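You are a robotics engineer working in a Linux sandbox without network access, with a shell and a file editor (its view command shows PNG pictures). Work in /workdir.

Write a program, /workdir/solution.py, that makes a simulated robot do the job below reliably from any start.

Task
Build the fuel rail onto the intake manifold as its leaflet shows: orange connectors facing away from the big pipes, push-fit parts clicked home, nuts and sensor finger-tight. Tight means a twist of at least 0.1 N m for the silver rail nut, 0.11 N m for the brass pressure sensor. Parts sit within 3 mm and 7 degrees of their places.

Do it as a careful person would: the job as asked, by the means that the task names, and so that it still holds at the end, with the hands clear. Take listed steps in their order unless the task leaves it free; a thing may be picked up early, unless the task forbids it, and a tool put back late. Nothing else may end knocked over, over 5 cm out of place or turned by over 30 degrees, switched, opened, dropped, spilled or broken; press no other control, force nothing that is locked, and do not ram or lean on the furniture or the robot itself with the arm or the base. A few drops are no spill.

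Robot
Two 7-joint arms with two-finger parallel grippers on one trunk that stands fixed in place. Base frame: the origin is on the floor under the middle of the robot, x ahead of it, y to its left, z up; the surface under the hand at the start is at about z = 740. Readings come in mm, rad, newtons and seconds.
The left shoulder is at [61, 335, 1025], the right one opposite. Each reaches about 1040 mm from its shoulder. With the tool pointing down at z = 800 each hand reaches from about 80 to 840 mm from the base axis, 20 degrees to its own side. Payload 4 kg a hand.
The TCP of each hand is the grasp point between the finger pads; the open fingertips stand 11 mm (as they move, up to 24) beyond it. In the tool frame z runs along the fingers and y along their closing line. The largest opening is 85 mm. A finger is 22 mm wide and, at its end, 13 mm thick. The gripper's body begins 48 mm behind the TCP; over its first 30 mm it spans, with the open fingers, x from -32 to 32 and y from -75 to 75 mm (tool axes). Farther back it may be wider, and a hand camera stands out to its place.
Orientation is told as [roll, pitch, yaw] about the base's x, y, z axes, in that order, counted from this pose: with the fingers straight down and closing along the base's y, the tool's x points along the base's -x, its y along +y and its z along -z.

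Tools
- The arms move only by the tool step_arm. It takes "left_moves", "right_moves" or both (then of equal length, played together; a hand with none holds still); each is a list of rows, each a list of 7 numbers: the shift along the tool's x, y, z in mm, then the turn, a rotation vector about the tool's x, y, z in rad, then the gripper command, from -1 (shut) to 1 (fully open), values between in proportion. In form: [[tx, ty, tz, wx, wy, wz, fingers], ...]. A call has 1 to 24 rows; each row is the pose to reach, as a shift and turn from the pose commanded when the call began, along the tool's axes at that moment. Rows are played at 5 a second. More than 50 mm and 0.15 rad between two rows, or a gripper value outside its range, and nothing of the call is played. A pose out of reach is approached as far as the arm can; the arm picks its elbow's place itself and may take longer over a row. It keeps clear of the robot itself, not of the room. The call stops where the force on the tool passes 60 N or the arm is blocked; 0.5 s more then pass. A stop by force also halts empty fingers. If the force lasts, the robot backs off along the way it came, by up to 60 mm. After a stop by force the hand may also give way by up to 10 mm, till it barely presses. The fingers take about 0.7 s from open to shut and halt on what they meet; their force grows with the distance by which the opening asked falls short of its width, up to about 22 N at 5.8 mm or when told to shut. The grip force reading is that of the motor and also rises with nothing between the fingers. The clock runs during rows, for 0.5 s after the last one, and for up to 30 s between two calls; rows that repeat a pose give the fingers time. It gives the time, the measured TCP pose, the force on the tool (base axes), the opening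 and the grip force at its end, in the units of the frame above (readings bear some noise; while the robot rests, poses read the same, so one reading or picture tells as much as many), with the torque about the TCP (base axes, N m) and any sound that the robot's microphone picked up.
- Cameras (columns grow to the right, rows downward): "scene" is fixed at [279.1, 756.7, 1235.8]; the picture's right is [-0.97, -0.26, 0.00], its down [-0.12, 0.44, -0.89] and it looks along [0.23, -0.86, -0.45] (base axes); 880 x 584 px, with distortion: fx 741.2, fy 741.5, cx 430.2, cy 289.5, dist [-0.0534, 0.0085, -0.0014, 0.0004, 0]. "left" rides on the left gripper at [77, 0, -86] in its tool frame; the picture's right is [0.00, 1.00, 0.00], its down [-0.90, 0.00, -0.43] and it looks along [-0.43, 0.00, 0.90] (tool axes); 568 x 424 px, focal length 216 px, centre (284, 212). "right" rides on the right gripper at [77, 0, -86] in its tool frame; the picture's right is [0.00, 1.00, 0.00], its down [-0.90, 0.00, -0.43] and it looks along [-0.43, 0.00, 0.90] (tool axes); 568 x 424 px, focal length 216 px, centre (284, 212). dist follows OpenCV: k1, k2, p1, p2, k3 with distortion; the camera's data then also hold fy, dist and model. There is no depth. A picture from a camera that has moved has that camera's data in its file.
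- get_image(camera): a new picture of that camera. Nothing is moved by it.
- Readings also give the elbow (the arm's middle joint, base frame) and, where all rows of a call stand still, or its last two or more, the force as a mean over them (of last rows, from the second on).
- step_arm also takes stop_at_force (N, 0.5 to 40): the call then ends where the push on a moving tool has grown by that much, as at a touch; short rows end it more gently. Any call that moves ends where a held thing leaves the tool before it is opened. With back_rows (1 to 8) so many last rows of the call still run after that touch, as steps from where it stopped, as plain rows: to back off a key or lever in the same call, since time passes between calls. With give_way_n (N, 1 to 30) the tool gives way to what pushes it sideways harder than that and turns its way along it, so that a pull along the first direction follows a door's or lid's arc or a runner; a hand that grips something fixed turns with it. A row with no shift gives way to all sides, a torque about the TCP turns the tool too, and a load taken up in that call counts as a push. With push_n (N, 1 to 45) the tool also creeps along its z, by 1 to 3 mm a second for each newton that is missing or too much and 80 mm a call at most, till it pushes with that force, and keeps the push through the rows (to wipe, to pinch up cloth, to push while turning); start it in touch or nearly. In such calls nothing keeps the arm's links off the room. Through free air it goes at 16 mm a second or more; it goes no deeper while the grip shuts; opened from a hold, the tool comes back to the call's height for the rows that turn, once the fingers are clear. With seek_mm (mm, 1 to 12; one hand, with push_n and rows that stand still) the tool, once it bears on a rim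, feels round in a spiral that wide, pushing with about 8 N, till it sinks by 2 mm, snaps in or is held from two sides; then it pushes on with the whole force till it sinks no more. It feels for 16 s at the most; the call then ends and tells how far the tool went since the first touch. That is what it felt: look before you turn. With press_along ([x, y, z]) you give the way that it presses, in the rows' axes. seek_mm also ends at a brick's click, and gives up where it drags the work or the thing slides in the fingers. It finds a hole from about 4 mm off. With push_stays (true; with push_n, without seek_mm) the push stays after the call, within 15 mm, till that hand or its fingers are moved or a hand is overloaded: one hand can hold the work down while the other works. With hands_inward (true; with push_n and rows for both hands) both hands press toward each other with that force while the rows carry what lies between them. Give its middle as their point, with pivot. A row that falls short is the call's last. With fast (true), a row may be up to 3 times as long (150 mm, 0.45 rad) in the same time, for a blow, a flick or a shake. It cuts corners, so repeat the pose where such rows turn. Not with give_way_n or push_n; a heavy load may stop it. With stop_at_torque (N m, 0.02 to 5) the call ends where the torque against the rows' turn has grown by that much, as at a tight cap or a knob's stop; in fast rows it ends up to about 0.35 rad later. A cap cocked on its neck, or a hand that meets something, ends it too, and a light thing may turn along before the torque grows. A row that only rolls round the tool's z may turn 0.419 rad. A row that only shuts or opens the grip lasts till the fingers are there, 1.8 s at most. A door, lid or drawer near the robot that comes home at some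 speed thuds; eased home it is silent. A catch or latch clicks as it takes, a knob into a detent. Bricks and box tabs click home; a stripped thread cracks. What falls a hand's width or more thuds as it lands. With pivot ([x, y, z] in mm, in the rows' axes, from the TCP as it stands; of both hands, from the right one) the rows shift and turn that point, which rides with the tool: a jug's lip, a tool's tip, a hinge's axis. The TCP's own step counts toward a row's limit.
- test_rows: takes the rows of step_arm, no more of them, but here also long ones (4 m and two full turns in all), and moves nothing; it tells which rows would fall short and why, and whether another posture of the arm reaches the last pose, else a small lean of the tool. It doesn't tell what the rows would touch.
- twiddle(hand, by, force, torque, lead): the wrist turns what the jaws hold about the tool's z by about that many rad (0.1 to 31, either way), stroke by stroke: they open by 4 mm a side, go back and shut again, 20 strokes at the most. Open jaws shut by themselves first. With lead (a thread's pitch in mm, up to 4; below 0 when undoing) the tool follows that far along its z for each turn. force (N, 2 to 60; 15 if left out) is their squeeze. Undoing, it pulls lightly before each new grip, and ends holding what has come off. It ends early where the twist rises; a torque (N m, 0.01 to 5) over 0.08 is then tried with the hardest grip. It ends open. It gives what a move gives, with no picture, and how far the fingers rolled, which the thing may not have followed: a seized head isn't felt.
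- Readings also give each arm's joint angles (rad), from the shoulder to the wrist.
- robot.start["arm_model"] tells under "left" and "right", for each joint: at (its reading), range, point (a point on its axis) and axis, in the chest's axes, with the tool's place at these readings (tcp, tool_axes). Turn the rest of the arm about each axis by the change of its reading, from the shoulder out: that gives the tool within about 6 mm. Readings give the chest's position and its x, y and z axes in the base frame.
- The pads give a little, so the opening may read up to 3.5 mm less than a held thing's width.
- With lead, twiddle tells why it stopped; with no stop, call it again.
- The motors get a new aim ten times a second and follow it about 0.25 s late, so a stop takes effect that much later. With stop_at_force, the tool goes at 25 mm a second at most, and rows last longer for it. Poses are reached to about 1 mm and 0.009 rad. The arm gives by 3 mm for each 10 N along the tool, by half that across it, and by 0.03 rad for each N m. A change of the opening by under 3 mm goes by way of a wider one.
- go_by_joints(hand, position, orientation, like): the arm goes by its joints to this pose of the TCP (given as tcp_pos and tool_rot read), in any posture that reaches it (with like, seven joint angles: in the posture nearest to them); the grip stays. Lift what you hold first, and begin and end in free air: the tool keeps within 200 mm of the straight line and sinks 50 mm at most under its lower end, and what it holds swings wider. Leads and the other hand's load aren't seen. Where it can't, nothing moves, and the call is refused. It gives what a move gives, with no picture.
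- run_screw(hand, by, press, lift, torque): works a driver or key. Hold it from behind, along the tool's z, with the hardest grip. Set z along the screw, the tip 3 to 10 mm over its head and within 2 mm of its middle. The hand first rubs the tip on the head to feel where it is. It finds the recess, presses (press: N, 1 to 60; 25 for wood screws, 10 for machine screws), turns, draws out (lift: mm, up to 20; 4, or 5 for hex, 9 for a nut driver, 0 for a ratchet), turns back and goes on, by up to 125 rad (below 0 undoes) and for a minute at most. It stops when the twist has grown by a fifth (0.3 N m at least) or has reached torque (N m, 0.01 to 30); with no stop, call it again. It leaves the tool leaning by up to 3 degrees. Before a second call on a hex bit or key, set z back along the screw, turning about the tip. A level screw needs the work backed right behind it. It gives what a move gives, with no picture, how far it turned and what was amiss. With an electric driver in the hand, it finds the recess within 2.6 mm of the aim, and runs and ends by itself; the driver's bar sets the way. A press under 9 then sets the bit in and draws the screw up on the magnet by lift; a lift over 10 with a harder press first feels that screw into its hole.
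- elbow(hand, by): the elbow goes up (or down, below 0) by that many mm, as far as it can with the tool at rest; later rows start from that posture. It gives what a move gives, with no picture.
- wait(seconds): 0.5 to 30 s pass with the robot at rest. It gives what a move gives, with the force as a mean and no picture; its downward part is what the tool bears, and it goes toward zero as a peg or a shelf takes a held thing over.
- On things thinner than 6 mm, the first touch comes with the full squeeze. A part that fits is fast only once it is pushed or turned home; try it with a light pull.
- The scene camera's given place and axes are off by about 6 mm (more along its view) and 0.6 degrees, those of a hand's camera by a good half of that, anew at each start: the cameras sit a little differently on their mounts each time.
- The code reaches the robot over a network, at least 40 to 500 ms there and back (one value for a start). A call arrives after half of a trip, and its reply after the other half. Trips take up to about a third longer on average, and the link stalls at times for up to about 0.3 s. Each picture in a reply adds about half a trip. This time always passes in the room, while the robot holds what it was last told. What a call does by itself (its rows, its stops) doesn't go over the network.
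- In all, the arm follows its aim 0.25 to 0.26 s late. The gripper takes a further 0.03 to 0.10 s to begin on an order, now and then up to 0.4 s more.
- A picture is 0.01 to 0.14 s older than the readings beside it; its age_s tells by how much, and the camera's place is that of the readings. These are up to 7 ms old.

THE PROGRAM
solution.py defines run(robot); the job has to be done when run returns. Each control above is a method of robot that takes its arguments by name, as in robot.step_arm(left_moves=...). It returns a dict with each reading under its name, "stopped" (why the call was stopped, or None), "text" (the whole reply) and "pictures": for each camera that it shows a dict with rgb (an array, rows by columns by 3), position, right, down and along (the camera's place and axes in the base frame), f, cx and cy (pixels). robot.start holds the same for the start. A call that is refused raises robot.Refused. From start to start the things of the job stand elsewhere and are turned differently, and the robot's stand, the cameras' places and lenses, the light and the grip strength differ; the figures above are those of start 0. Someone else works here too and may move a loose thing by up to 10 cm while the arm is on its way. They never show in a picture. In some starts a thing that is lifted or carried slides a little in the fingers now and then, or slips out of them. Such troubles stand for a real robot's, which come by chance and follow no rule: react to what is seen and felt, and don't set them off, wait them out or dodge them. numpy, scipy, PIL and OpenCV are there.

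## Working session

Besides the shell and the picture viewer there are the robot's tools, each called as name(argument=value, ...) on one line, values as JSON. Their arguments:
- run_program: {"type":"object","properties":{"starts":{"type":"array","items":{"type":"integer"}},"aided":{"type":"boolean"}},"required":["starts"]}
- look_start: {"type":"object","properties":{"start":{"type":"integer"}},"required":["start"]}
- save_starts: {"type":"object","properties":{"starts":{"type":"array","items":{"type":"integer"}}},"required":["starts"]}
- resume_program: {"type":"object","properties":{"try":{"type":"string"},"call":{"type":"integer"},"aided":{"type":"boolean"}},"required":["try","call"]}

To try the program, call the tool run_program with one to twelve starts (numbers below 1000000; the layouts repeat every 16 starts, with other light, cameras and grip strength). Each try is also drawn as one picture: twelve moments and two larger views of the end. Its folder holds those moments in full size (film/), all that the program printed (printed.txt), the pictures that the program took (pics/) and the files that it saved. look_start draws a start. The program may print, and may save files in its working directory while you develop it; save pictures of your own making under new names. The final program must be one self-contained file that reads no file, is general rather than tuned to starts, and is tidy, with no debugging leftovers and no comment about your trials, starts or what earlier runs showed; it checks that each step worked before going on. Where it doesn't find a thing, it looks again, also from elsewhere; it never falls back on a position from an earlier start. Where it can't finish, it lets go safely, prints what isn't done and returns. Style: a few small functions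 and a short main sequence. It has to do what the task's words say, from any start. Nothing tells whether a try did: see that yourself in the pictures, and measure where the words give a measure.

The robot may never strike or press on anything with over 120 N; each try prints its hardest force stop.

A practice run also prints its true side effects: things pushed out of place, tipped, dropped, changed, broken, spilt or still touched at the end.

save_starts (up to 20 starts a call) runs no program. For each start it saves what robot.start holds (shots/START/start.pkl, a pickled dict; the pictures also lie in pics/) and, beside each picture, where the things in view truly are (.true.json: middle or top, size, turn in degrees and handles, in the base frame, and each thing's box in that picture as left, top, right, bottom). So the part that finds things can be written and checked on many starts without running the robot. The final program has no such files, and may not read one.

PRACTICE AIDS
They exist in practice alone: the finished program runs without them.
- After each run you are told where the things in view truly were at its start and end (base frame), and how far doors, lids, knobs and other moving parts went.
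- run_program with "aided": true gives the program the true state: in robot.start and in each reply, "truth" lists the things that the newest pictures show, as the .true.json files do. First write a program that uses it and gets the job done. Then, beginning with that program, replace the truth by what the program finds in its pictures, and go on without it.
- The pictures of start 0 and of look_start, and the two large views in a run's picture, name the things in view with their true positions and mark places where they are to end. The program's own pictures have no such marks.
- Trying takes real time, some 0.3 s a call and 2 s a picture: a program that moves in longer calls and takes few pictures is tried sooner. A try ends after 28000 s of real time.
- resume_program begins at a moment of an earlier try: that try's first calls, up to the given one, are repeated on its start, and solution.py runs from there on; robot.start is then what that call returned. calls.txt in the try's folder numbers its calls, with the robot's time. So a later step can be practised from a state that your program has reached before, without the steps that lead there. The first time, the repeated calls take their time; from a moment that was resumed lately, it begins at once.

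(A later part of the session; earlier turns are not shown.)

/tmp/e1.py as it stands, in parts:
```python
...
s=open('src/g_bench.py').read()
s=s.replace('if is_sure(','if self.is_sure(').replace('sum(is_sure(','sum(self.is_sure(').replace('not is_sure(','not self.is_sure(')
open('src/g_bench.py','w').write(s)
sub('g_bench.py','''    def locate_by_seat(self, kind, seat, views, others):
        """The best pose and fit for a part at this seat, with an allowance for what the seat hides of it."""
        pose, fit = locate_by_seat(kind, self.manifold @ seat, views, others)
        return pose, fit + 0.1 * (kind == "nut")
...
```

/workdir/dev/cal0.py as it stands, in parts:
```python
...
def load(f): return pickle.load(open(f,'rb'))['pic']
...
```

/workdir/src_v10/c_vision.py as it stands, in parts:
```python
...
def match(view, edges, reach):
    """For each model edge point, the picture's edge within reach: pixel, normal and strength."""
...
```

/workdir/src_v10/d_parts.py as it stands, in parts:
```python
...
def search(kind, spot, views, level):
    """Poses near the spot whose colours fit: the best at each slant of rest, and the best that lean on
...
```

View /workdir/pics/ends_96.png

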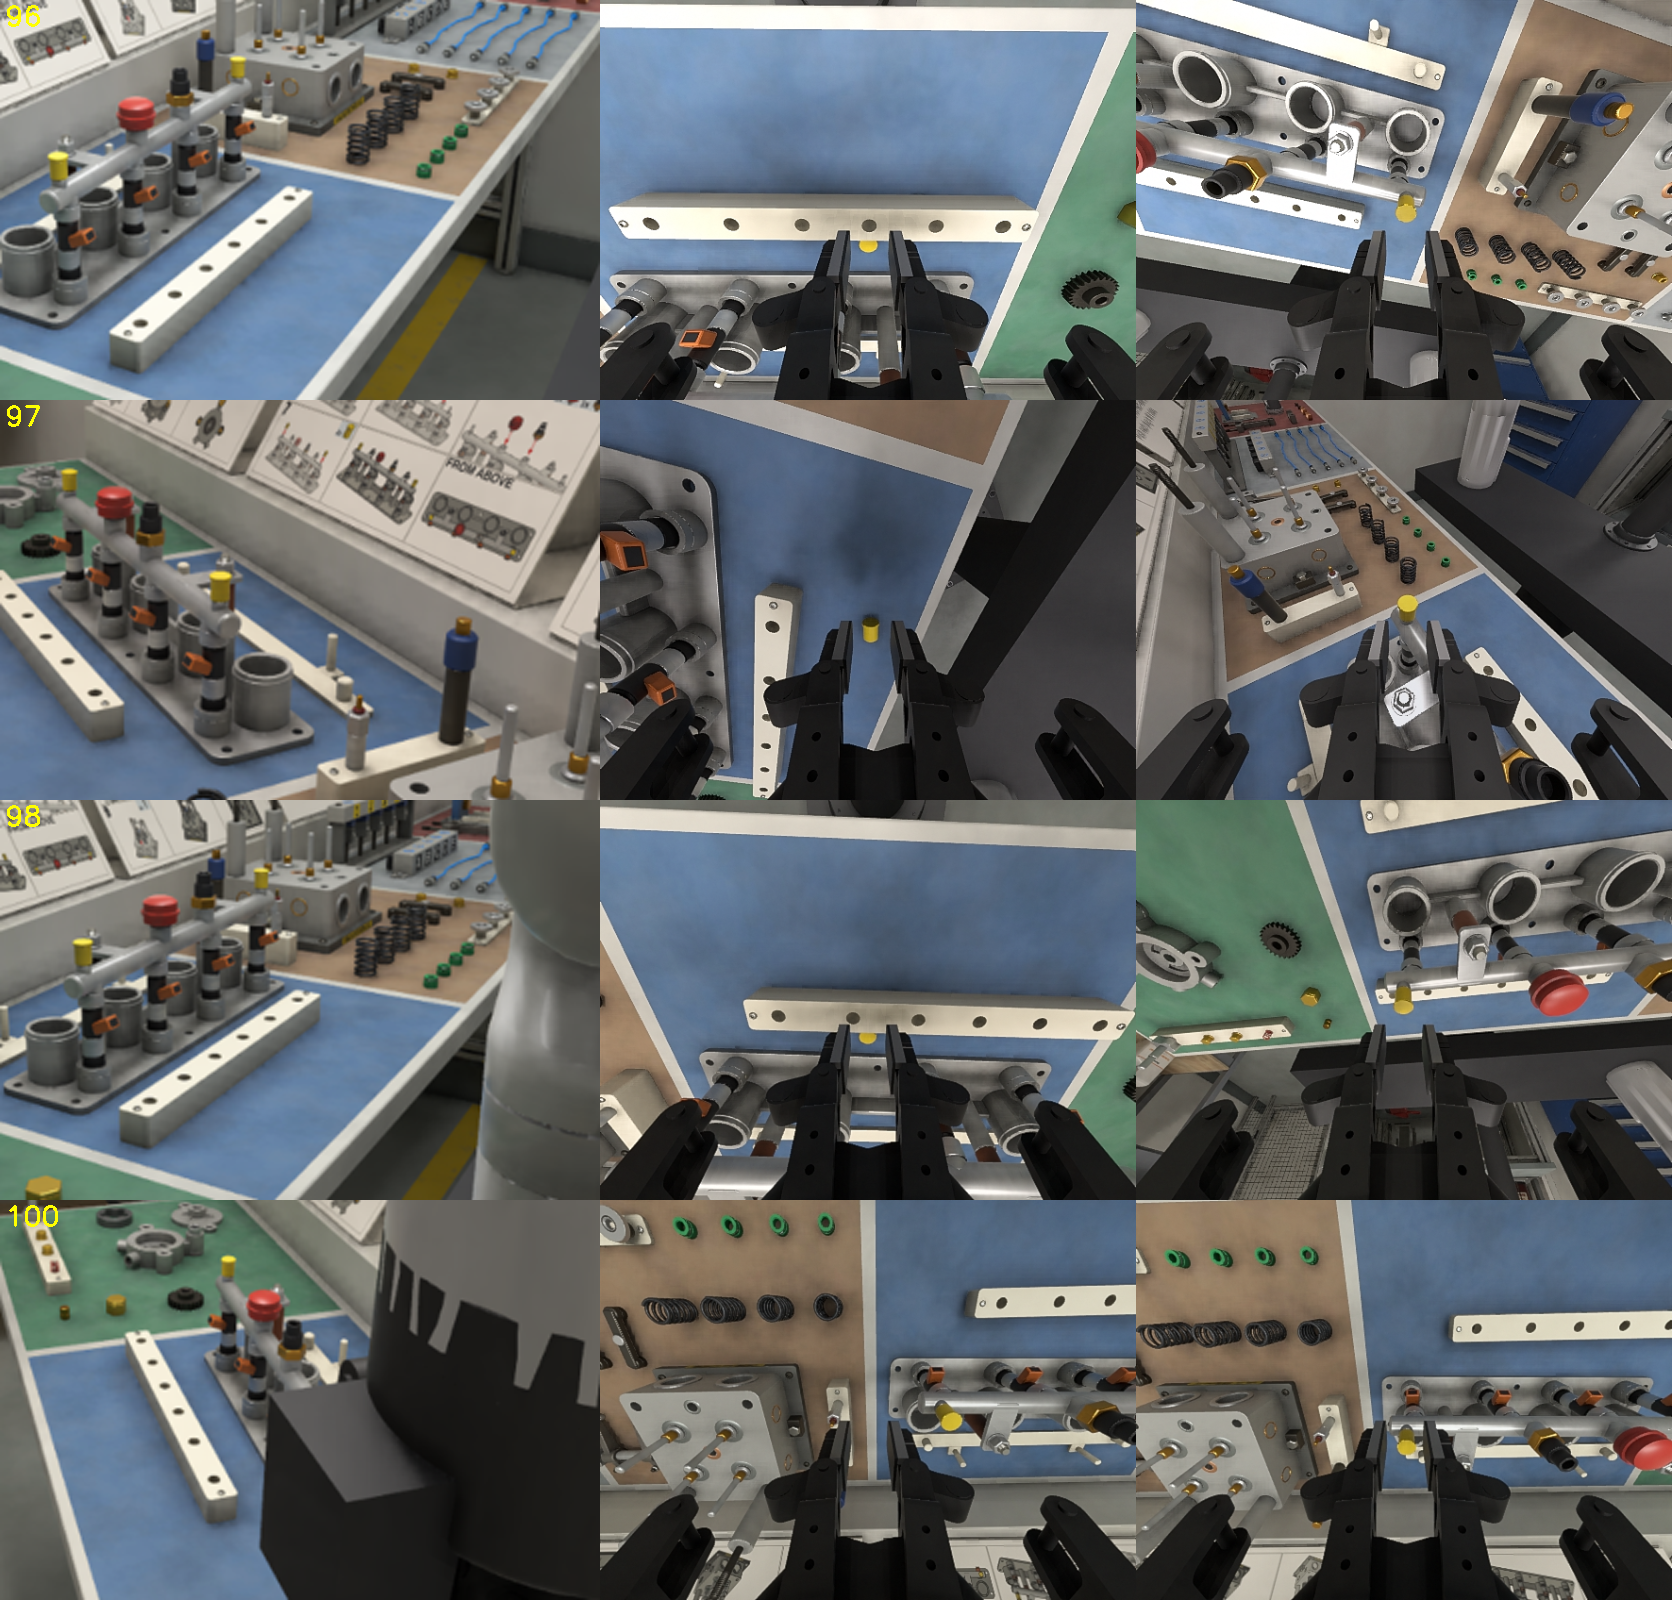

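View /workdir/pics/ends_101.png

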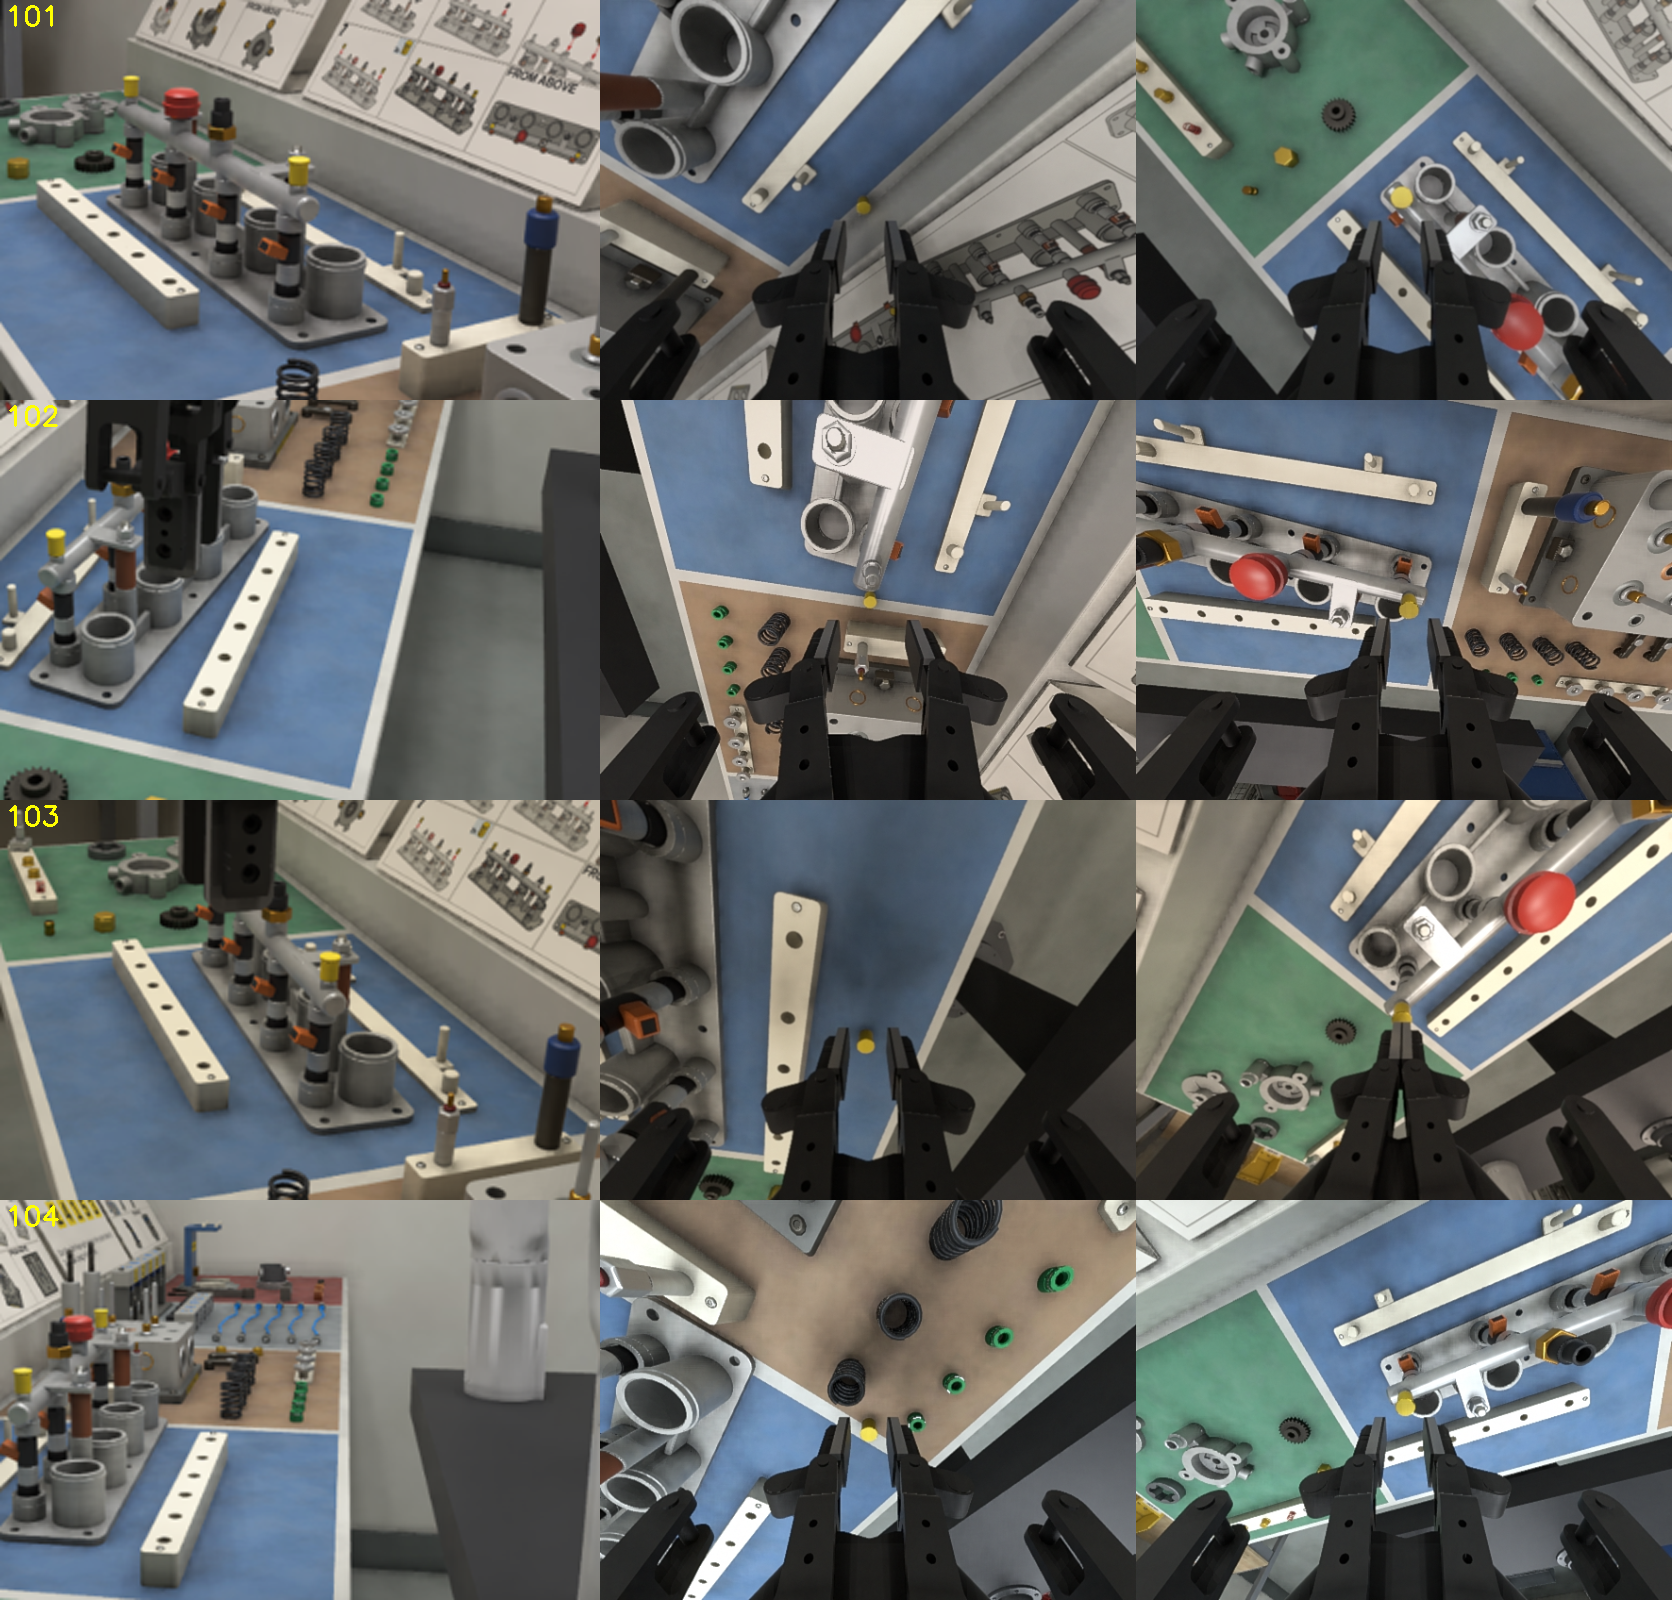

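View /workdir/pics/ends_105.png

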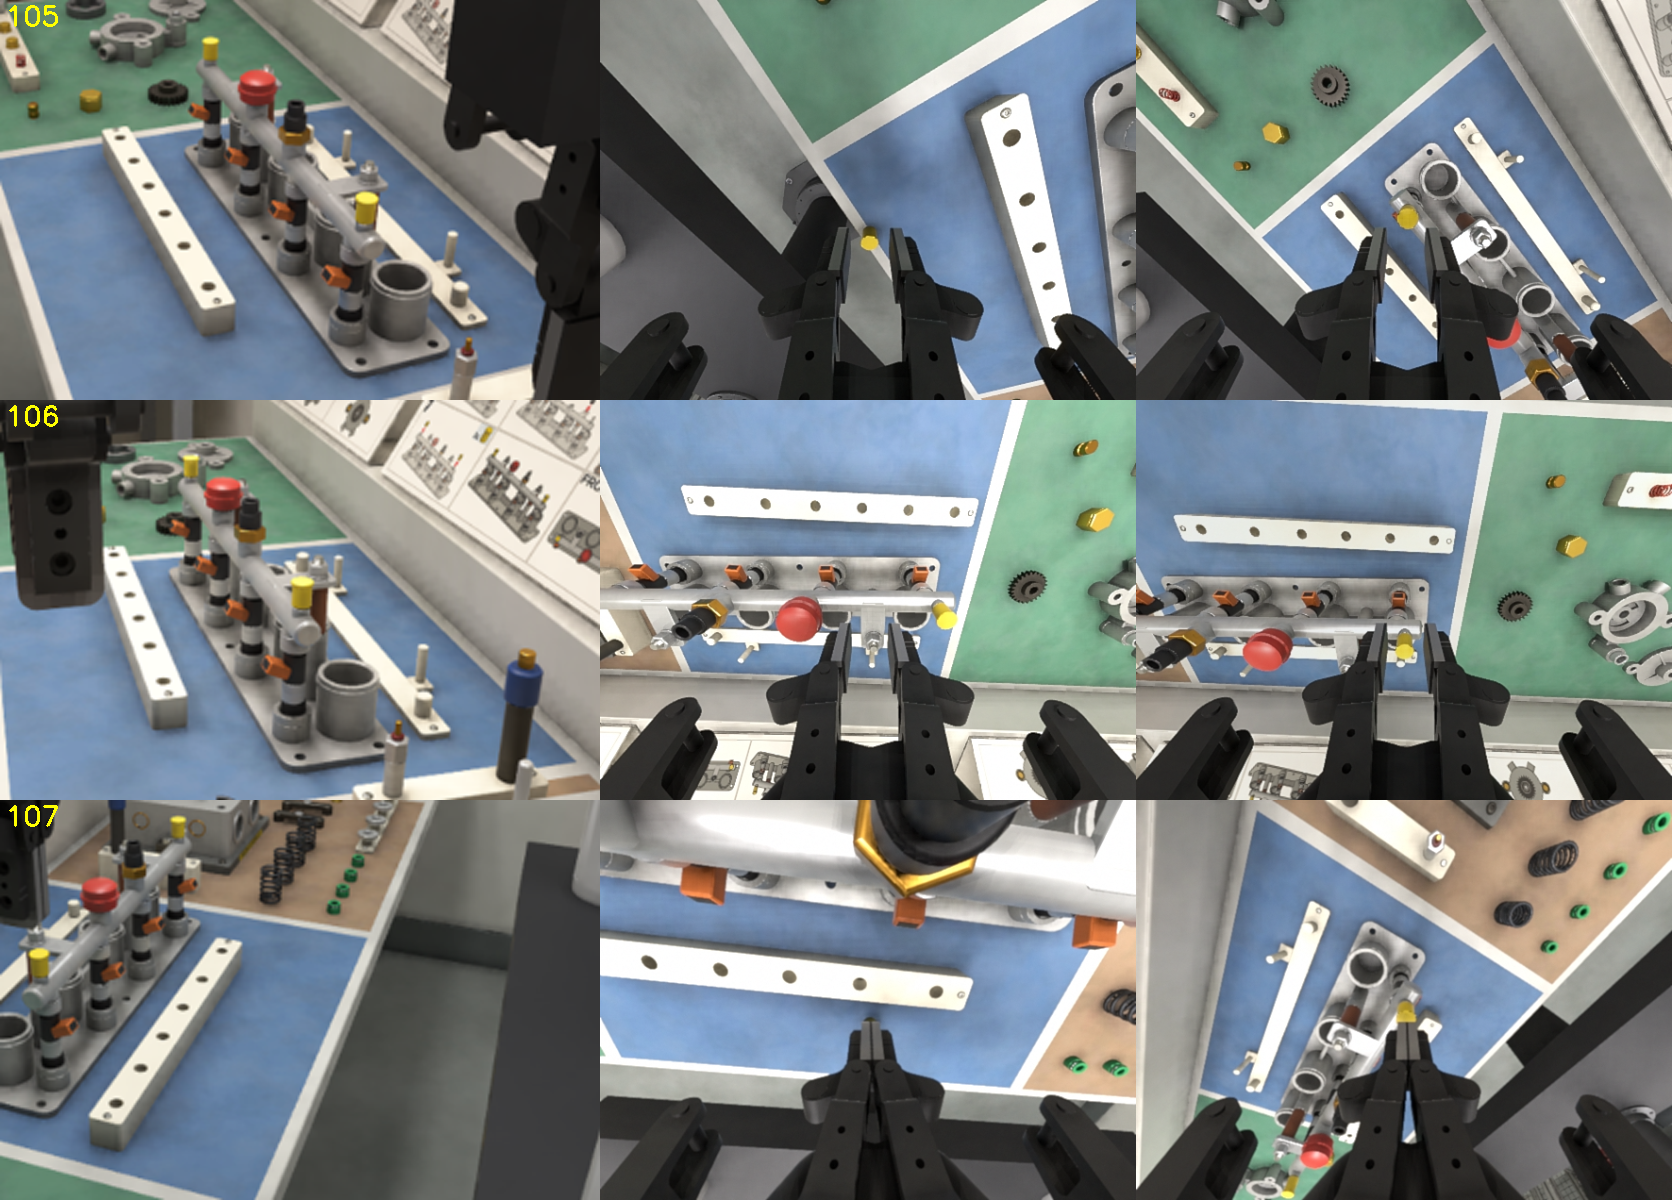

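```bash
cd /workdir; python3 - <<'EOF'
import glob,json,numpy as np
d='runs/031_start99'
calls=[l.split() for l in open(d+'/calls.txt')]
f=sorted(glob.glob(d+'/pics/*.json'),key=lambda f:int(f.split('/')[-1].split('_')[0]))
print(json.load(open(f[10])).keys())
gi=[c for c in calls if c[-1]=='get_image']
print(len(gi),len(f))
for c,ff in zip(gi,f[3:]):
    if 640<float(c[1])<1150:
        j=json.load(open(ff)); print(c[0],c[1],ff.split('/')[-1][:-5],np.round(j['position']),np.round(j['along'],2))
EOF
```

```text
dict_keys(['position', 'right', 'down', 'along', 'f', 'cx', 'cy', 'age_s'])
224 227
337 645.9 380_left [384.  52. 864.] [ 0.04  0.43 -0.9 ]
343 654.3 386_left [447.  61. 907.] [ 0.    0.43 -0.9 ]
345 656.1 388_left [328.  61. 906.] [ 0.    0.43 -0.9 ]
347 657.7 390_left [386.  32. 905.] [ 0.    0.43 -0.9 ]
356 681.5 400_left [489. 410. 821.] [-0.03 -0.94 -0.33]
362 694.4 406_left [562. 338. 931.] [-0.43  0.   -0.9 ]
364 697.0 409_left [562. 218. 932.] [-0.43  0.   -0.9 ]
366 699.3 411_left [592. 277. 939.] [-0.43  0.   -0.9 ]
373 712.8 418_left [633. 151. 938.] [-0.43 -0.   -0.9 ]
379 723.4 424_left [634. 150. 944.] [-0.44  0.   -0.9 ]
381 727.6 426_left [567. 246. 941.] [-0.3 -0.3 -0.9]
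383 730.2 428_left [651. 161. 940.] [-0.3 -0.3 -0.9]
385 732.2 430_left [631. 226. 967.] [-0.3 -0.3 -0.9]
388 747.4 434_left [438. -41. 906.] [ 0.11  0.42 -0.9 ]
390 749.1 436_left [323. -10. 907.] [ 0.11  0.42 -0.9 ]
392 750.7 438_left [375. -55. 907.] [ 0.11  0.42 -0.9 ]
401 774.1 447_left [492. 410. 823.] [-0.04 -0.94 -0.34]
407 786.9 454_left [563. 337. 930.] [-0.43  0.   -0.9 ]
409 789.5 456_left [565. 217. 930.] [-0.43  0.   -0.9 ]
411 791.9 458_left [592. 278. 939.] [-0.43  0.   -0.9 ]
418 807.9 465_left [633. -40. 938.] [-0.43  0.   -0.9 ]
424 818.2 471_left [633. -44. 946.] [-0.43  0.01 -0.9 ]
426 822.3 473_left [568.  56. 939.] [-0.31 -0.3  -0.9 ]
428 825.0 475_left [654. -31. 940.] [-0.31 -0.3  -0.9 ]
430 827.0 477_left [631.  35. 968.] [-0.31 -0.3  -0.9 ]
433 844.9 481_left [700.  44. 997.] [ 0.45  0.26 -0.85]
435 847.3 483_left [626. 122. 905.] [ 0.3   0.32 -0.9 ]
437 848.9 485_left [651.  58. 906.] [ 0.3   0.32 -0.9 ]
440 856.7 488_left [734. 233. 907.] [-0.29 -0.31 -0.9 ]
442 859.0 490_left [ 804.  156. 1013.] [-0.13 -0.37 -0.92]
444 861.0 492_left [792. 214. 982.] [-0.25 -0.33 -0.91]
449 871.1 497_left [431. 136. 991.] [-0.43 -0.   -0.9 ]
451 873.0 499_left [567. 137. 991.] [-0.43 -0.   -0.9 ]
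453 875.0 501_left [708. 155. 991.] [-0.43 -0.   -0.9 ]
455 877.2 503_left [689. 326. 992.] [-0.43 -0.   -0.9 ]
457 879.0 505_left [558. 326. 989.] [-0.43 -0.   -0.9 ]
459 880.8 507_left [431. 315. 991.] [-0.43  0.   -0.9 ]
463 888.1 512_right [434. -15. 990.] [-0.43 -0.   -0.9 ]
465 890.0 514_right [569. -14. 986.] [-0.43 -0.   -0.9 ]
467 892.1 516_right [708.  -4. 989.] [-0.43  0.   -0.9 ]
469 894.3 518_right [ 669. -167.  990.] [-0.43  0.   -0.9 ]
471 896.1 520_right [ 556. -164.  992.] [-0.43 -0.   -0.9 ]
473 898.0 522_right [ 429. -164.  992.] [-0.43 -0.   -0.9 ]
476 936.2 526_left [658. 185. 925.] [ 0.3 -0.3 -0.9]
478 939.4 528_left [ 723.  273. 1053.] [ 0.53 -0.33 -0.78]
480 942.3 530_left [680. 249. 940.] [ 0.31 -0.3  -0.9 ]
493 978.3 543_left [481. 185. 989.] [-0.43 -0.   -0.9 ]
495 980.3 545_left [618. 186. 990.] [-0.43 -0.   -0.9 ]
497 982.4 547_left [756. 206. 990.] [-0.43 -0.   -0.9 ]
499 984.4 549_left [738. 376. 992.] [-0.43  0.   -0.9 ]
501 986.2 552_left [607. 375. 992.] [-0.43  0.   -0.9 ]
503 988.0 554_left [482. 365. 991.] [-0.43  0.   -0.9 ]
506 993.8 557_right [482.  35. 990.] [-0.43  0.   -0.9 ]
508 995.8 559_right [619.  35. 991.] [-0.43  0.   -0.9 ]
510 997.8 561_right [749.  42. 996.] [-0.34  0.05 -0.94]
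512 1000.0 563_right [ 717. -116.  992.] [-0.43  0.   -0.9 ]
514 1001.8 565_right [ 608. -116.  989.] [-0.43  0.   -0.9 ]
516 1003.6 567_right [ 482. -116.  987.] [-0.43  0.   -0.9 ]
519 1041.8 571_left [ 701.   65. 1004.] [ 0.47  0.26 -0.85]
521 1044.4 573_left [632. 142. 907.] [ 0.3   0.31 -0.9 ]
523 1046.1 575_left [654.  80. 907.] [ 0.3   0.31 -0.9 ]
535 1076.8 587_left [432. 136. 991.] [-0.43 -0.   -0.9 ]
537 1079.0 589_left [566. 137. 990.] [-0.43 -0.   -0.9 ]
539 1081.0 591_left [707. 156. 989.] [-0.43 -0.   -0.9 ]
541 1083.0 593_left [690. 325. 992.] [-0.43 -0.   -0.9 ]
543 1084.8 595_left [559. 325. 992.] [-0.43 -0.   -0.9 ]
545 1086.6 597_left [432. 316. 990.] [-0.43 -0.   -0.9 ]
548 1092.5 600_right [432. -15. 993.] [-0.43  0.   -0.9 ]
550 1094.5 602_right [568. -16. 992.] [-0.43  0.   -0.9 ]
552 1096.5 604_right [707.  -4. 994.] [-0.43  0.   -0.9 ]
554 1098.5 607_right [ 667. -167.  992.] [-0.43  0.   -0.9 ]
556 1100.4 609_right [ 557. -166.  991.] [-0.43  0.   -0.9 ]
558 1102.2 611_right [ 432. -167.  991.] [-0.43  0.   -0.9 ]
561 1140.7 614_left [ 717.   66. 1052.] [ 0.57  0.22 -0.79]
563 1143.8 616_left [656. 145. 926.] [ 0.31  0.31 -0.9 ]
565 1145.9 618_left [679.  82. 940.] [ 0.31  0.31 -0.9 ]
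```

```bash
cd /workdir && python3 - <<'EOF'
import cv2,numpy as np
d='runs/031_start99/pics/'
ns=['483_left','488_left','501_left','526_left','528_left','547_left','573_left','591_left','616_left']
ims=[cv2.imread(d+n+'.png') for n in ns]
for im,n in zip(ims,ns): cv2.putText(im,n,(5,20),0,0.7,(0,255,255),2)
cv2.imwrite('pics/s.png',np.vstack([np.hstack(ims[i:i+3]) for i in (0,3,6)]))
EOF
sed -n '480,494p;523,536p' runs/031_start99/calls.txt
```

```text
480 942.3 s get_image
481 948.3 s step_arm
482 954.0 s step_arm
483 956.4 s step_arm
484 958.6 s step_arm
485 960.1 s step_arm
486 961.3 s step_arm
487 963.4 s step_arm
488 969.3 s step_arm
489 970.4 s step_arm
490 972.6 s step_arm
491 974.1 s step_arm
492 978.1 s step_arm
493 978.3 s get_image
494 980.2 s step_arm
523 1046.1 s get_image
524 1053.6 s step_arm
525 1057.5 s step_arm
526 1059.9 s step_arm
527 1061.4 s step_arm
528 1062.5 s step_arm
529 1064.5 s step_arm
530 1067.2 s step_arm
531 1068.3 s step_arm
532 1070.5 s step_arm
533 1072.2 s step_arm
534 1076.7 s step_arm
535 1076.8 s get_image
536 1078.8 s step_arm
```

View /workdir/pics/s.png

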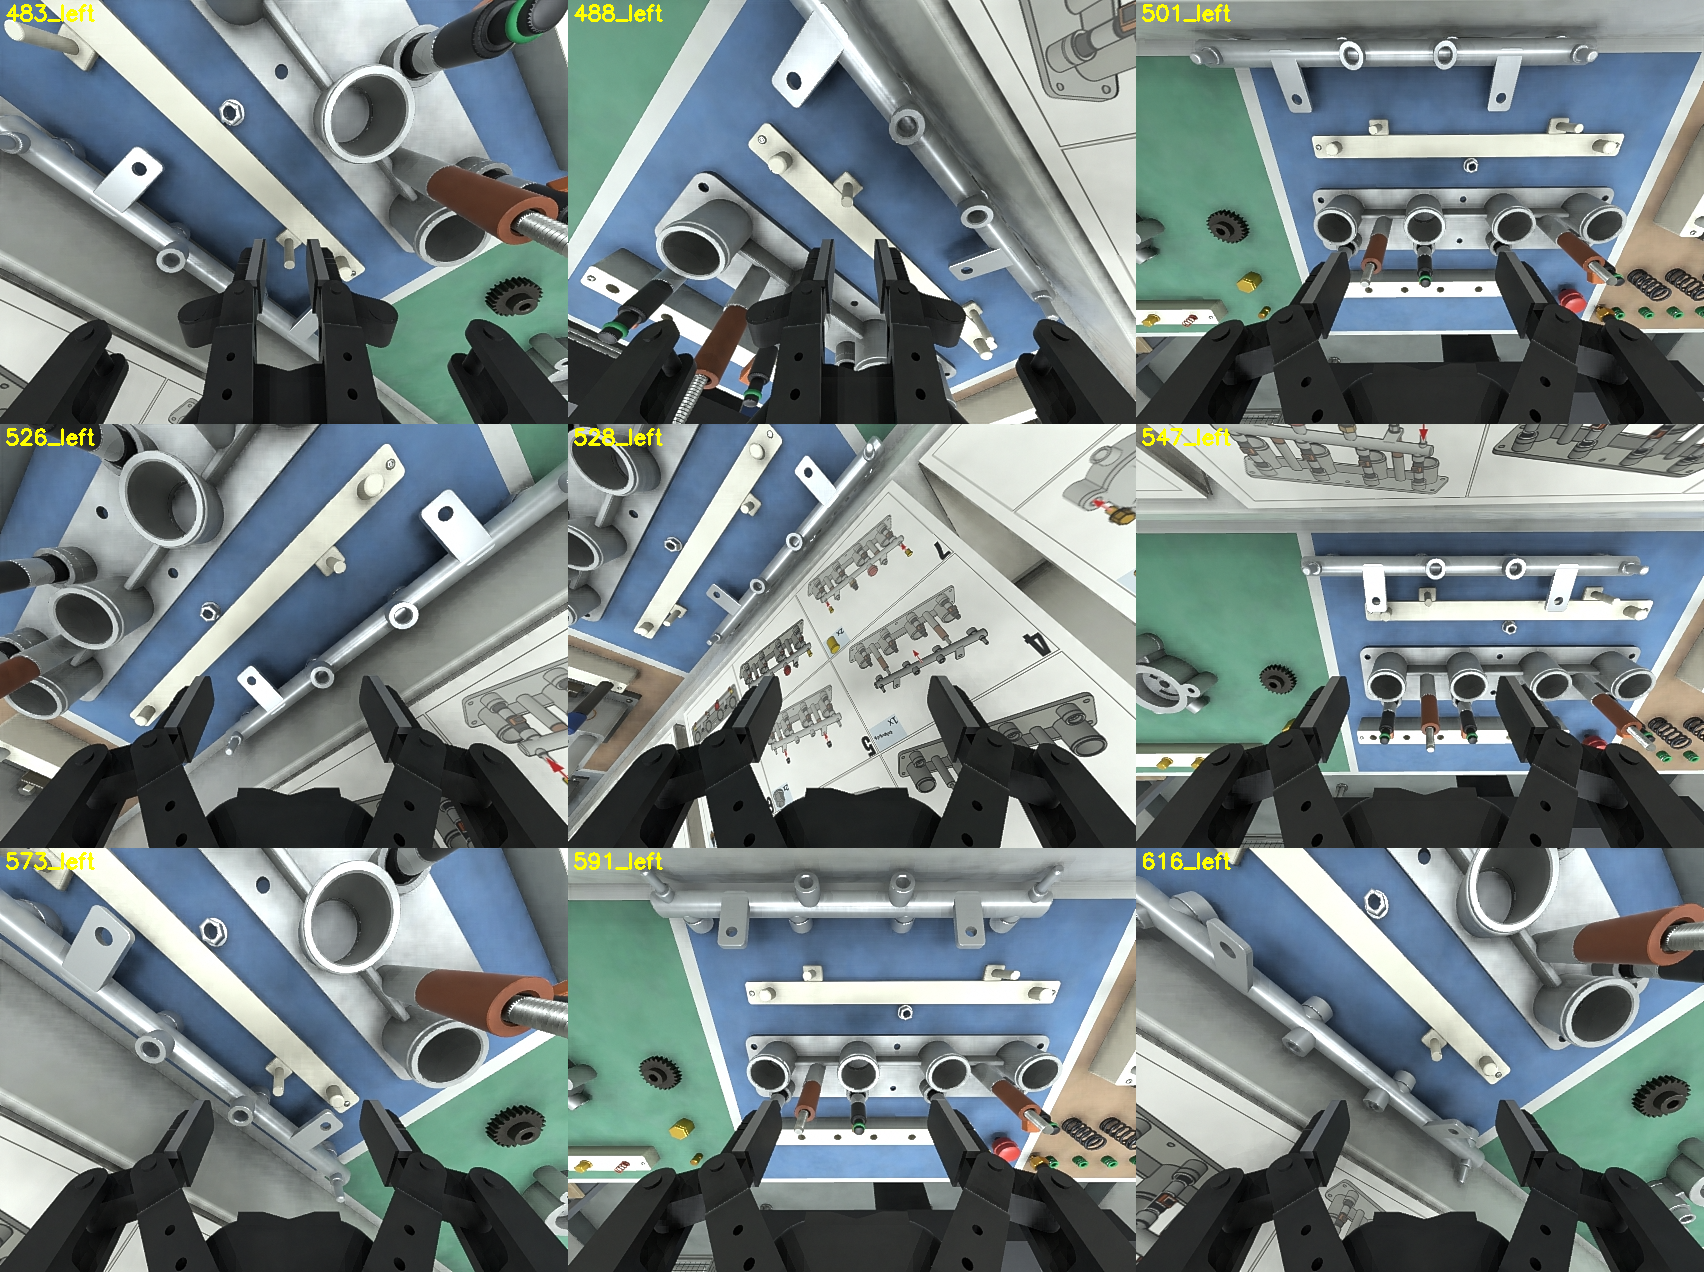

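```bash
cd /workdir && python3 - <<'EOF'
import glob,re,collections
takes=collections.Counter(); slips=collections.Counter()
for d in sorted(glob.glob('runs/02[15678]_*')+glob.glob('runs/030_*')):
    try: L=open(d+'/log.txt').read().split('\n')
    except: continue
    last=None; n=0; ex=None
    for i,l in enumerate(L):
        if l.startswith('EXAMINE'): ex=l
        if l.startswith('TAKE'):
            last=(i,l,ex); takes[l.split()[1]]+=1; n+=1
            if l.split()[1]=='rail':
                m=re.findall(r'\[([-\d. ]+)\] tilt (\S+) yaw (\S+)',ex)[-1]; p=list(map(float,m[0].split()))
                g=[x for x in L[i+1:i+14] if re.match(r'  #\d+ [lr] ',x) and float(re.search(r' w (\S+)',x)[1])<22]
                if g:
                    q=list(map(float,re.search(r'\[([-\d. ]+)\]',g[0])[1].split()))
                    nxt=next((x for x in L[i+1:] if x.startswith(('TROUBLE','CHECK','TAKE','EXAMINE'))),'')
                    print('RAIL',d[5:],'tilt',m[1],'off',[round(a-b) for a,b in zip(q,p)],'w',re.search(r' w (\S+)',g[0])[1],l.split()[5][:4],'|',nxt[:70] if nxt.startswith('TROU') else '')
        if l.startswith('TROUBLE') and ('left the tool' in l or 'slipped' in l) and last:
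            k=last[1].split()[1]; slips[k]+=1; print('     slip',d[5:],k,'take no',n,'calls after',sum(x.startswith('  #') for x in L[last[0]:i]),l[8:70])
print(takes,slips)
EOF
```

```text
     slip 021_start16 injector take no 14 calls after 6 the right hand did not get through: stopped in row 17 (right h
RAIL 021_start16 tilt 0.2 off [0, 2, 14] w 19.2 0.15 | 
RAIL 021_start16 tilt 0.1 off [-1, 2, 13] w 19.3 0.12 | 
     slip 021_start18 injector take no 12 calls after 7 the left hand did not get through: stopped in row 1 (left hand
RAIL 021_start18 tilt 0.4 off [-8, -2, 13] w 19.0 30.0 | 
RAIL 021_start22 tilt 0.5 off [0, 2, 14] w 19.1 0.11 | 
RAIL 021_start22 tilt 0.1 off [0, -2, 14] w 19.4 0.10 | 
RAIL 021_start22 tilt 0.2 off [0, -2, 13] w 19.2 0.03 | 
RAIL 021_start22 tilt 0.1 off [0, -2, 14] w 19.3 0.05 | 
RAIL 021_start22 tilt 0.2 off [0, -2, 14] w 19.3 0.02 | 
RAIL 021_start22 tilt 0.1 off [0, -3, 14] w 19.2 0.01 | 
RAIL 021_start29 tilt 0.2 off [1, 0, 15] w 19.1 0.03 | 
RAIL 021_start29 tilt 0.2 off [0, 2, 14] w 19.2 0.11 | 
RAIL 021_start30 tilt 0.2 off [0, 2, 14] w 19.3 0.14 | 
RAIL 021_start30 tilt 0.1 off [0, 1, 14] w 19.3 0.13 | 
RAIL 021_start30 tilt 0.0 off [-1, 3, 15] w 19.1 0.03 | 
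RAIL 021_start31 tilt 0.4 off [-10, -40, 35] w 19.0 19.8 | 
RAIL 021_start36 tilt 0.5 off [-4, -2, 18] w 18.8 11.0 | 
     slip 025_start35 spacer take no 2 calls after 8 the left hand did not get through: stopped in row 1 (left hand
RAIL 025_start35 tilt 0.6 off [-4, -2, 14] w 18.6 18.4 | 
     slip 025_start37 injector take no 7 calls after 7 the left hand did not get through: stopped in row 1 (left hand
RAIL 025_start37 tilt 0.0 off [0, 3, 14] w 19.1 0.04 | 
RAIL 025_start46 tilt 0.3 off [0, 2, 14] w 19.1 0.11 | 
RAIL 025_start47 tilt 0.4 off [-11, -39, 32] w 19.4 26.9 | 
RAIL 025_start47 tilt 0.6 off [-7, 1, 14] w 19.6 31.6 | 
RAIL 026_start48 tilt 0.4 off [0, 2, 15] w 19.2 0.02 | 
RAIL 026_start49 tilt 0.2 off [0, 1, 14] w 19.1 0.02 | 
RAIL 026_start50 tilt 0.3 off [-9, 35, 36] w 18.1 15.2 | 
RAIL 026_start50 tilt 0.4 off [-3, -2, 14] w 18.6 15.0 | 
RAIL 026_start54 tilt 0.3 off [0, 2, 14] w 19.1 0.26 | 
RAIL 026_start55 tilt 0.2 off [-1, 2, 14] w 19.4 0.01 | 
     slip 026_start55 nut take no 19 calls after 6 the right hand did not get through: stopped in row 17 (right h
     slip 026_start56 injector take no 18 calls after 7 the left hand did not get through: stopped in row 22 (left han
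RAIL 026_start57 tilt 0.7 off [0, 3, 14] w 19.2 0.09 | 
     slip 026_start58 injector take no 8 calls after 7 the left hand did not get through: stopped in row 1 (left hand
RAIL 026_start58 tilt 0.4 off [0, -2, 13] w 19.3 14.6 | 
RAIL 026_start59 tilt 0.3 off [-3, 2, 13] w 18.9 15.0 | 
RAIL 026_start60 tilt 0.3 off [0, 2, 12] w 19.2 0.09 | 
     slip 027_start51 injector take no 11 calls after 7 the left hand did not get through: stopped in row 18 (left han
     slip 027_start51 injector take no 16 calls after 6 the left hand did not get through: stopped in row 1 (left hand
RAIL 027_start51 tilt 0.4 off [-4, -1, 13] w 19.0 18.2 | 
RAIL 027_start52 tilt 0.1 off [-3, -3, 17] w 18.9 11.3 | 
     slip 027_start53 spacer take no 2 calls after 7 the right hand did not get through: stopped in row 11 (right h
RAIL 027_start53 tilt 0.3 off [0, 2, 14] w 19.0 0.18 | 
     slip 027_start61 grommet take no 4 calls after 6 the left hand did not get through: stopped in row 18 (left han
     slip 027_start61 injector take no 10 calls after 9 the right hand did not get through: stopped in row 10 (right h
RAIL 027_start62 tilt 0.9 off [0, 2, 15] w 19.4 0.04 | 
RAIL 027_start63 tilt 0.3 off [-10, -40, 35] w 19.3 20.9 | TROUBLE the right hand did not get through: stopped in row 11 (right h
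     slip 027_start63 rail take no 16 calls after 8 the right hand did not get through: stopped in row 11 (right h
RAIL 027_start65 tilt 0.3 off [0, 2, 14] w 19.4 0.08 | 
RAIL 027_start66 tilt 0.4 off [-10, 36, 36] w 18.8 15.2 | 
RAIL 027_start66 tilt 0.3 off [-3, -3, 13] w 18.0 15.0 | 
RAIL 027_start70 tilt 0.3 off [0, 2, 13] w 19.4 0.23 | 
RAIL 027_start71 tilt 0.1 off [-1, 2, 12] w 19.1 0.00 | 
RAIL 027_start72 tilt 0.3 off [3, 8, 11] w 18.7 33.2 | 
RAIL 027_start76 tilt 0.1 off [0, 2, 15] w 19.0 0.09 | 
RAIL 028_start64 tilt 0.2 off [0, 3, 14] w 19.1 0.11 | 
RAIL 028_start67 tilt 0.3 off [-4, -1, 14] w 18.7 18.0 | 
RAIL 028_start68 tilt 0.1 off [-3, -3, 17] w 19.0 11.8 | 
     slip 028_start73 grommet take no 6 calls after 6 the left hand did not get through: stopped in row 1 (left hand
RAIL 028_start73 tilt 0.2 off [0, 1, 14] w 19.0 0.41 | 
     slip 028_start73 damper take no 25 calls after 7 the right hand did not get through: stopped in row 1 (right ha
RAIL 028_start74 tilt 0.6 off [0, 6, 13] w 19.2 15.1 | 
RAIL 028_start75 tilt 0.2 off [-3, 3, 13] w 18.4 15.0 | 
RAIL 028_start77 tilt 0.3 off [0, 3, 14] w 19.2 0.01 | 
RAIL 028_start79 tilt 0.1 off [-10, -41, 33] w 19.3 21.6 | 
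RAIL 028_start79 tilt 0.1 off [-5, -4, 14] w 19.1 22.9 | TROUBLE the right hand did not get through: stopped in row 14 (right h
     slip 028_start79 rail take no 17 calls after 6 the right hand did not get through: stopped in row 14 (right h
RAIL 028_start81 tilt 0.4 off [0, 1, 13] w 19.2 0.05 | 
RAIL 028_start82 tilt 0.5 off [-10, 2, 15] w 19.2 33.0 | 
     slip 028_start88 grommet take no 3 calls after 93 the right hand did not get through: stopped in row 22 (right h
RAIL 028_start92 tilt 0.5 off [1, 3, 14] w 19.0 0.02 | 
RAIL 030_start69 tilt 0.4 off [0, 2, 14] w 19.2 0.41 | 
RAIL 030_start78 tilt 0.6 off [0, 1, 15] w 19.3 0.10 | 
RAIL 030_start80 tilt 0.4 off [0, 1, 14] w 19.2 0.04 | 
     slip 030_start83 injector take no 11 calls after 8 the left hand did not get through: stopped in row 1 (left hand
RAIL 030_start83 tilt 0.3 off [-4, -3, 16] w 19.0 16.9 | 
RAIL 030_start84 tilt 0.2 off [-3, -2, 17] w 18.8 11.7 | 
     slip 030_start86 grommet take no 3 calls after 5 stopped in row 7 (left hand): the held thing left the tool; th
     slip 030_start86 injector take no 12 calls after 7 the left hand did not get through: stopped in row 1 (left hand
RAIL 030_start86 tilt 0.1 off [0, 2, 14] w 19.2 0.04 | 
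RAIL 030_start87 tilt 0.5 off [0, 2, 13] w 19.3 0.25 | 
     slip 030_start87 nut take no 19 calls after 6 stopped in row 6 (right hand): the held thing left the tool; t
     slip 030_start87 nut take no 20 calls after 6 stopped in row 6 (right hand): the held thing left the tool; t
     slip 030_start87 nut take no 22 calls after 6 stopped in row 6 (right hand): the held thing left the tool; t
     slip 030_start87 nut take no 23 calls after 6 stopped in row 6 (right hand): the held thing left the tool; t
RAIL 030_start89 tilt 0.1 off [0, 2, 15] w 19.4 0.1 | 
     slip 030_start89 damper take no 23 calls after 7 the left hand did not get through: stopped in row 8 (left hand
     slip 030_start90 spacer take no 3 calls after 8 the right hand did not get through: stopped in row 10 (right h
RAIL 030_start90 tilt 0.4 off [0, 6, 14] w 19.4 15.0 | 
     slip 030_start91 injector take no 17 calls after 8 the right hand did not get through: stopped in row 10 (right h
RAIL 030_start91 tilt 0.2 off [-3, 1, 15] w 18.7 12.5 | TROUBLE stopped in row 7 (left hand): the held thing left the tool; th
     slip 030_start91 rail take no 21 calls after 6 stopped in row 7 (left hand): the held thing left the tool; th
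RAIL 030_start91 tilt 36.3 off [0, -34, 41] w 14.7 23.9 | TROUBLE the fingers did not shut on the rail
RAIL 030_start91 tilt 36.4 off [6, 37, 37] w 18.8 10.6 | TROUBLE the left hand did not get through: stopped in row 6 (left hand
     slip 030_start91 rail take no 24 calls after 7 the left hand did not get through: stopped in row 6 (left hand
RAIL 030_start93 tilt 0.2 off [1, 1, 14] w 19.0 0.20 | 
     slip 030_start95 spacer take no 2 calls after 7 the right hand did not get through: stopped in row 15 (right h
RAIL 030_start95 tilt 0.3 off [-10, -40, 34] w 19.2 23.1 | TROUBLE the right hand did not get through: stopped in row 7 (right ha
     slip 030_start95 rail take no 19 calls after 8 the right hand did not get through: stopped in row 7 (right ha
RAIL 030_start95 tilt 0.3 off [-12, 36, 33] w 19.2 22.3 | 
RAIL 030_start95 tilt 0.3 off [-5, -3, 16] w 18.8 20.6 | 
Counter({'injector': 613, 'grommet': 241, 'spacer': 124, 'nut': 108, 'cap': 104, 'rail': 76, 'damper': 64, 'sensor': 50}) Counter({'injector': 11, 'nut': 5, 'rail': 5, 'spacer': 4, 'grommet': 4, 'damper': 2})
```

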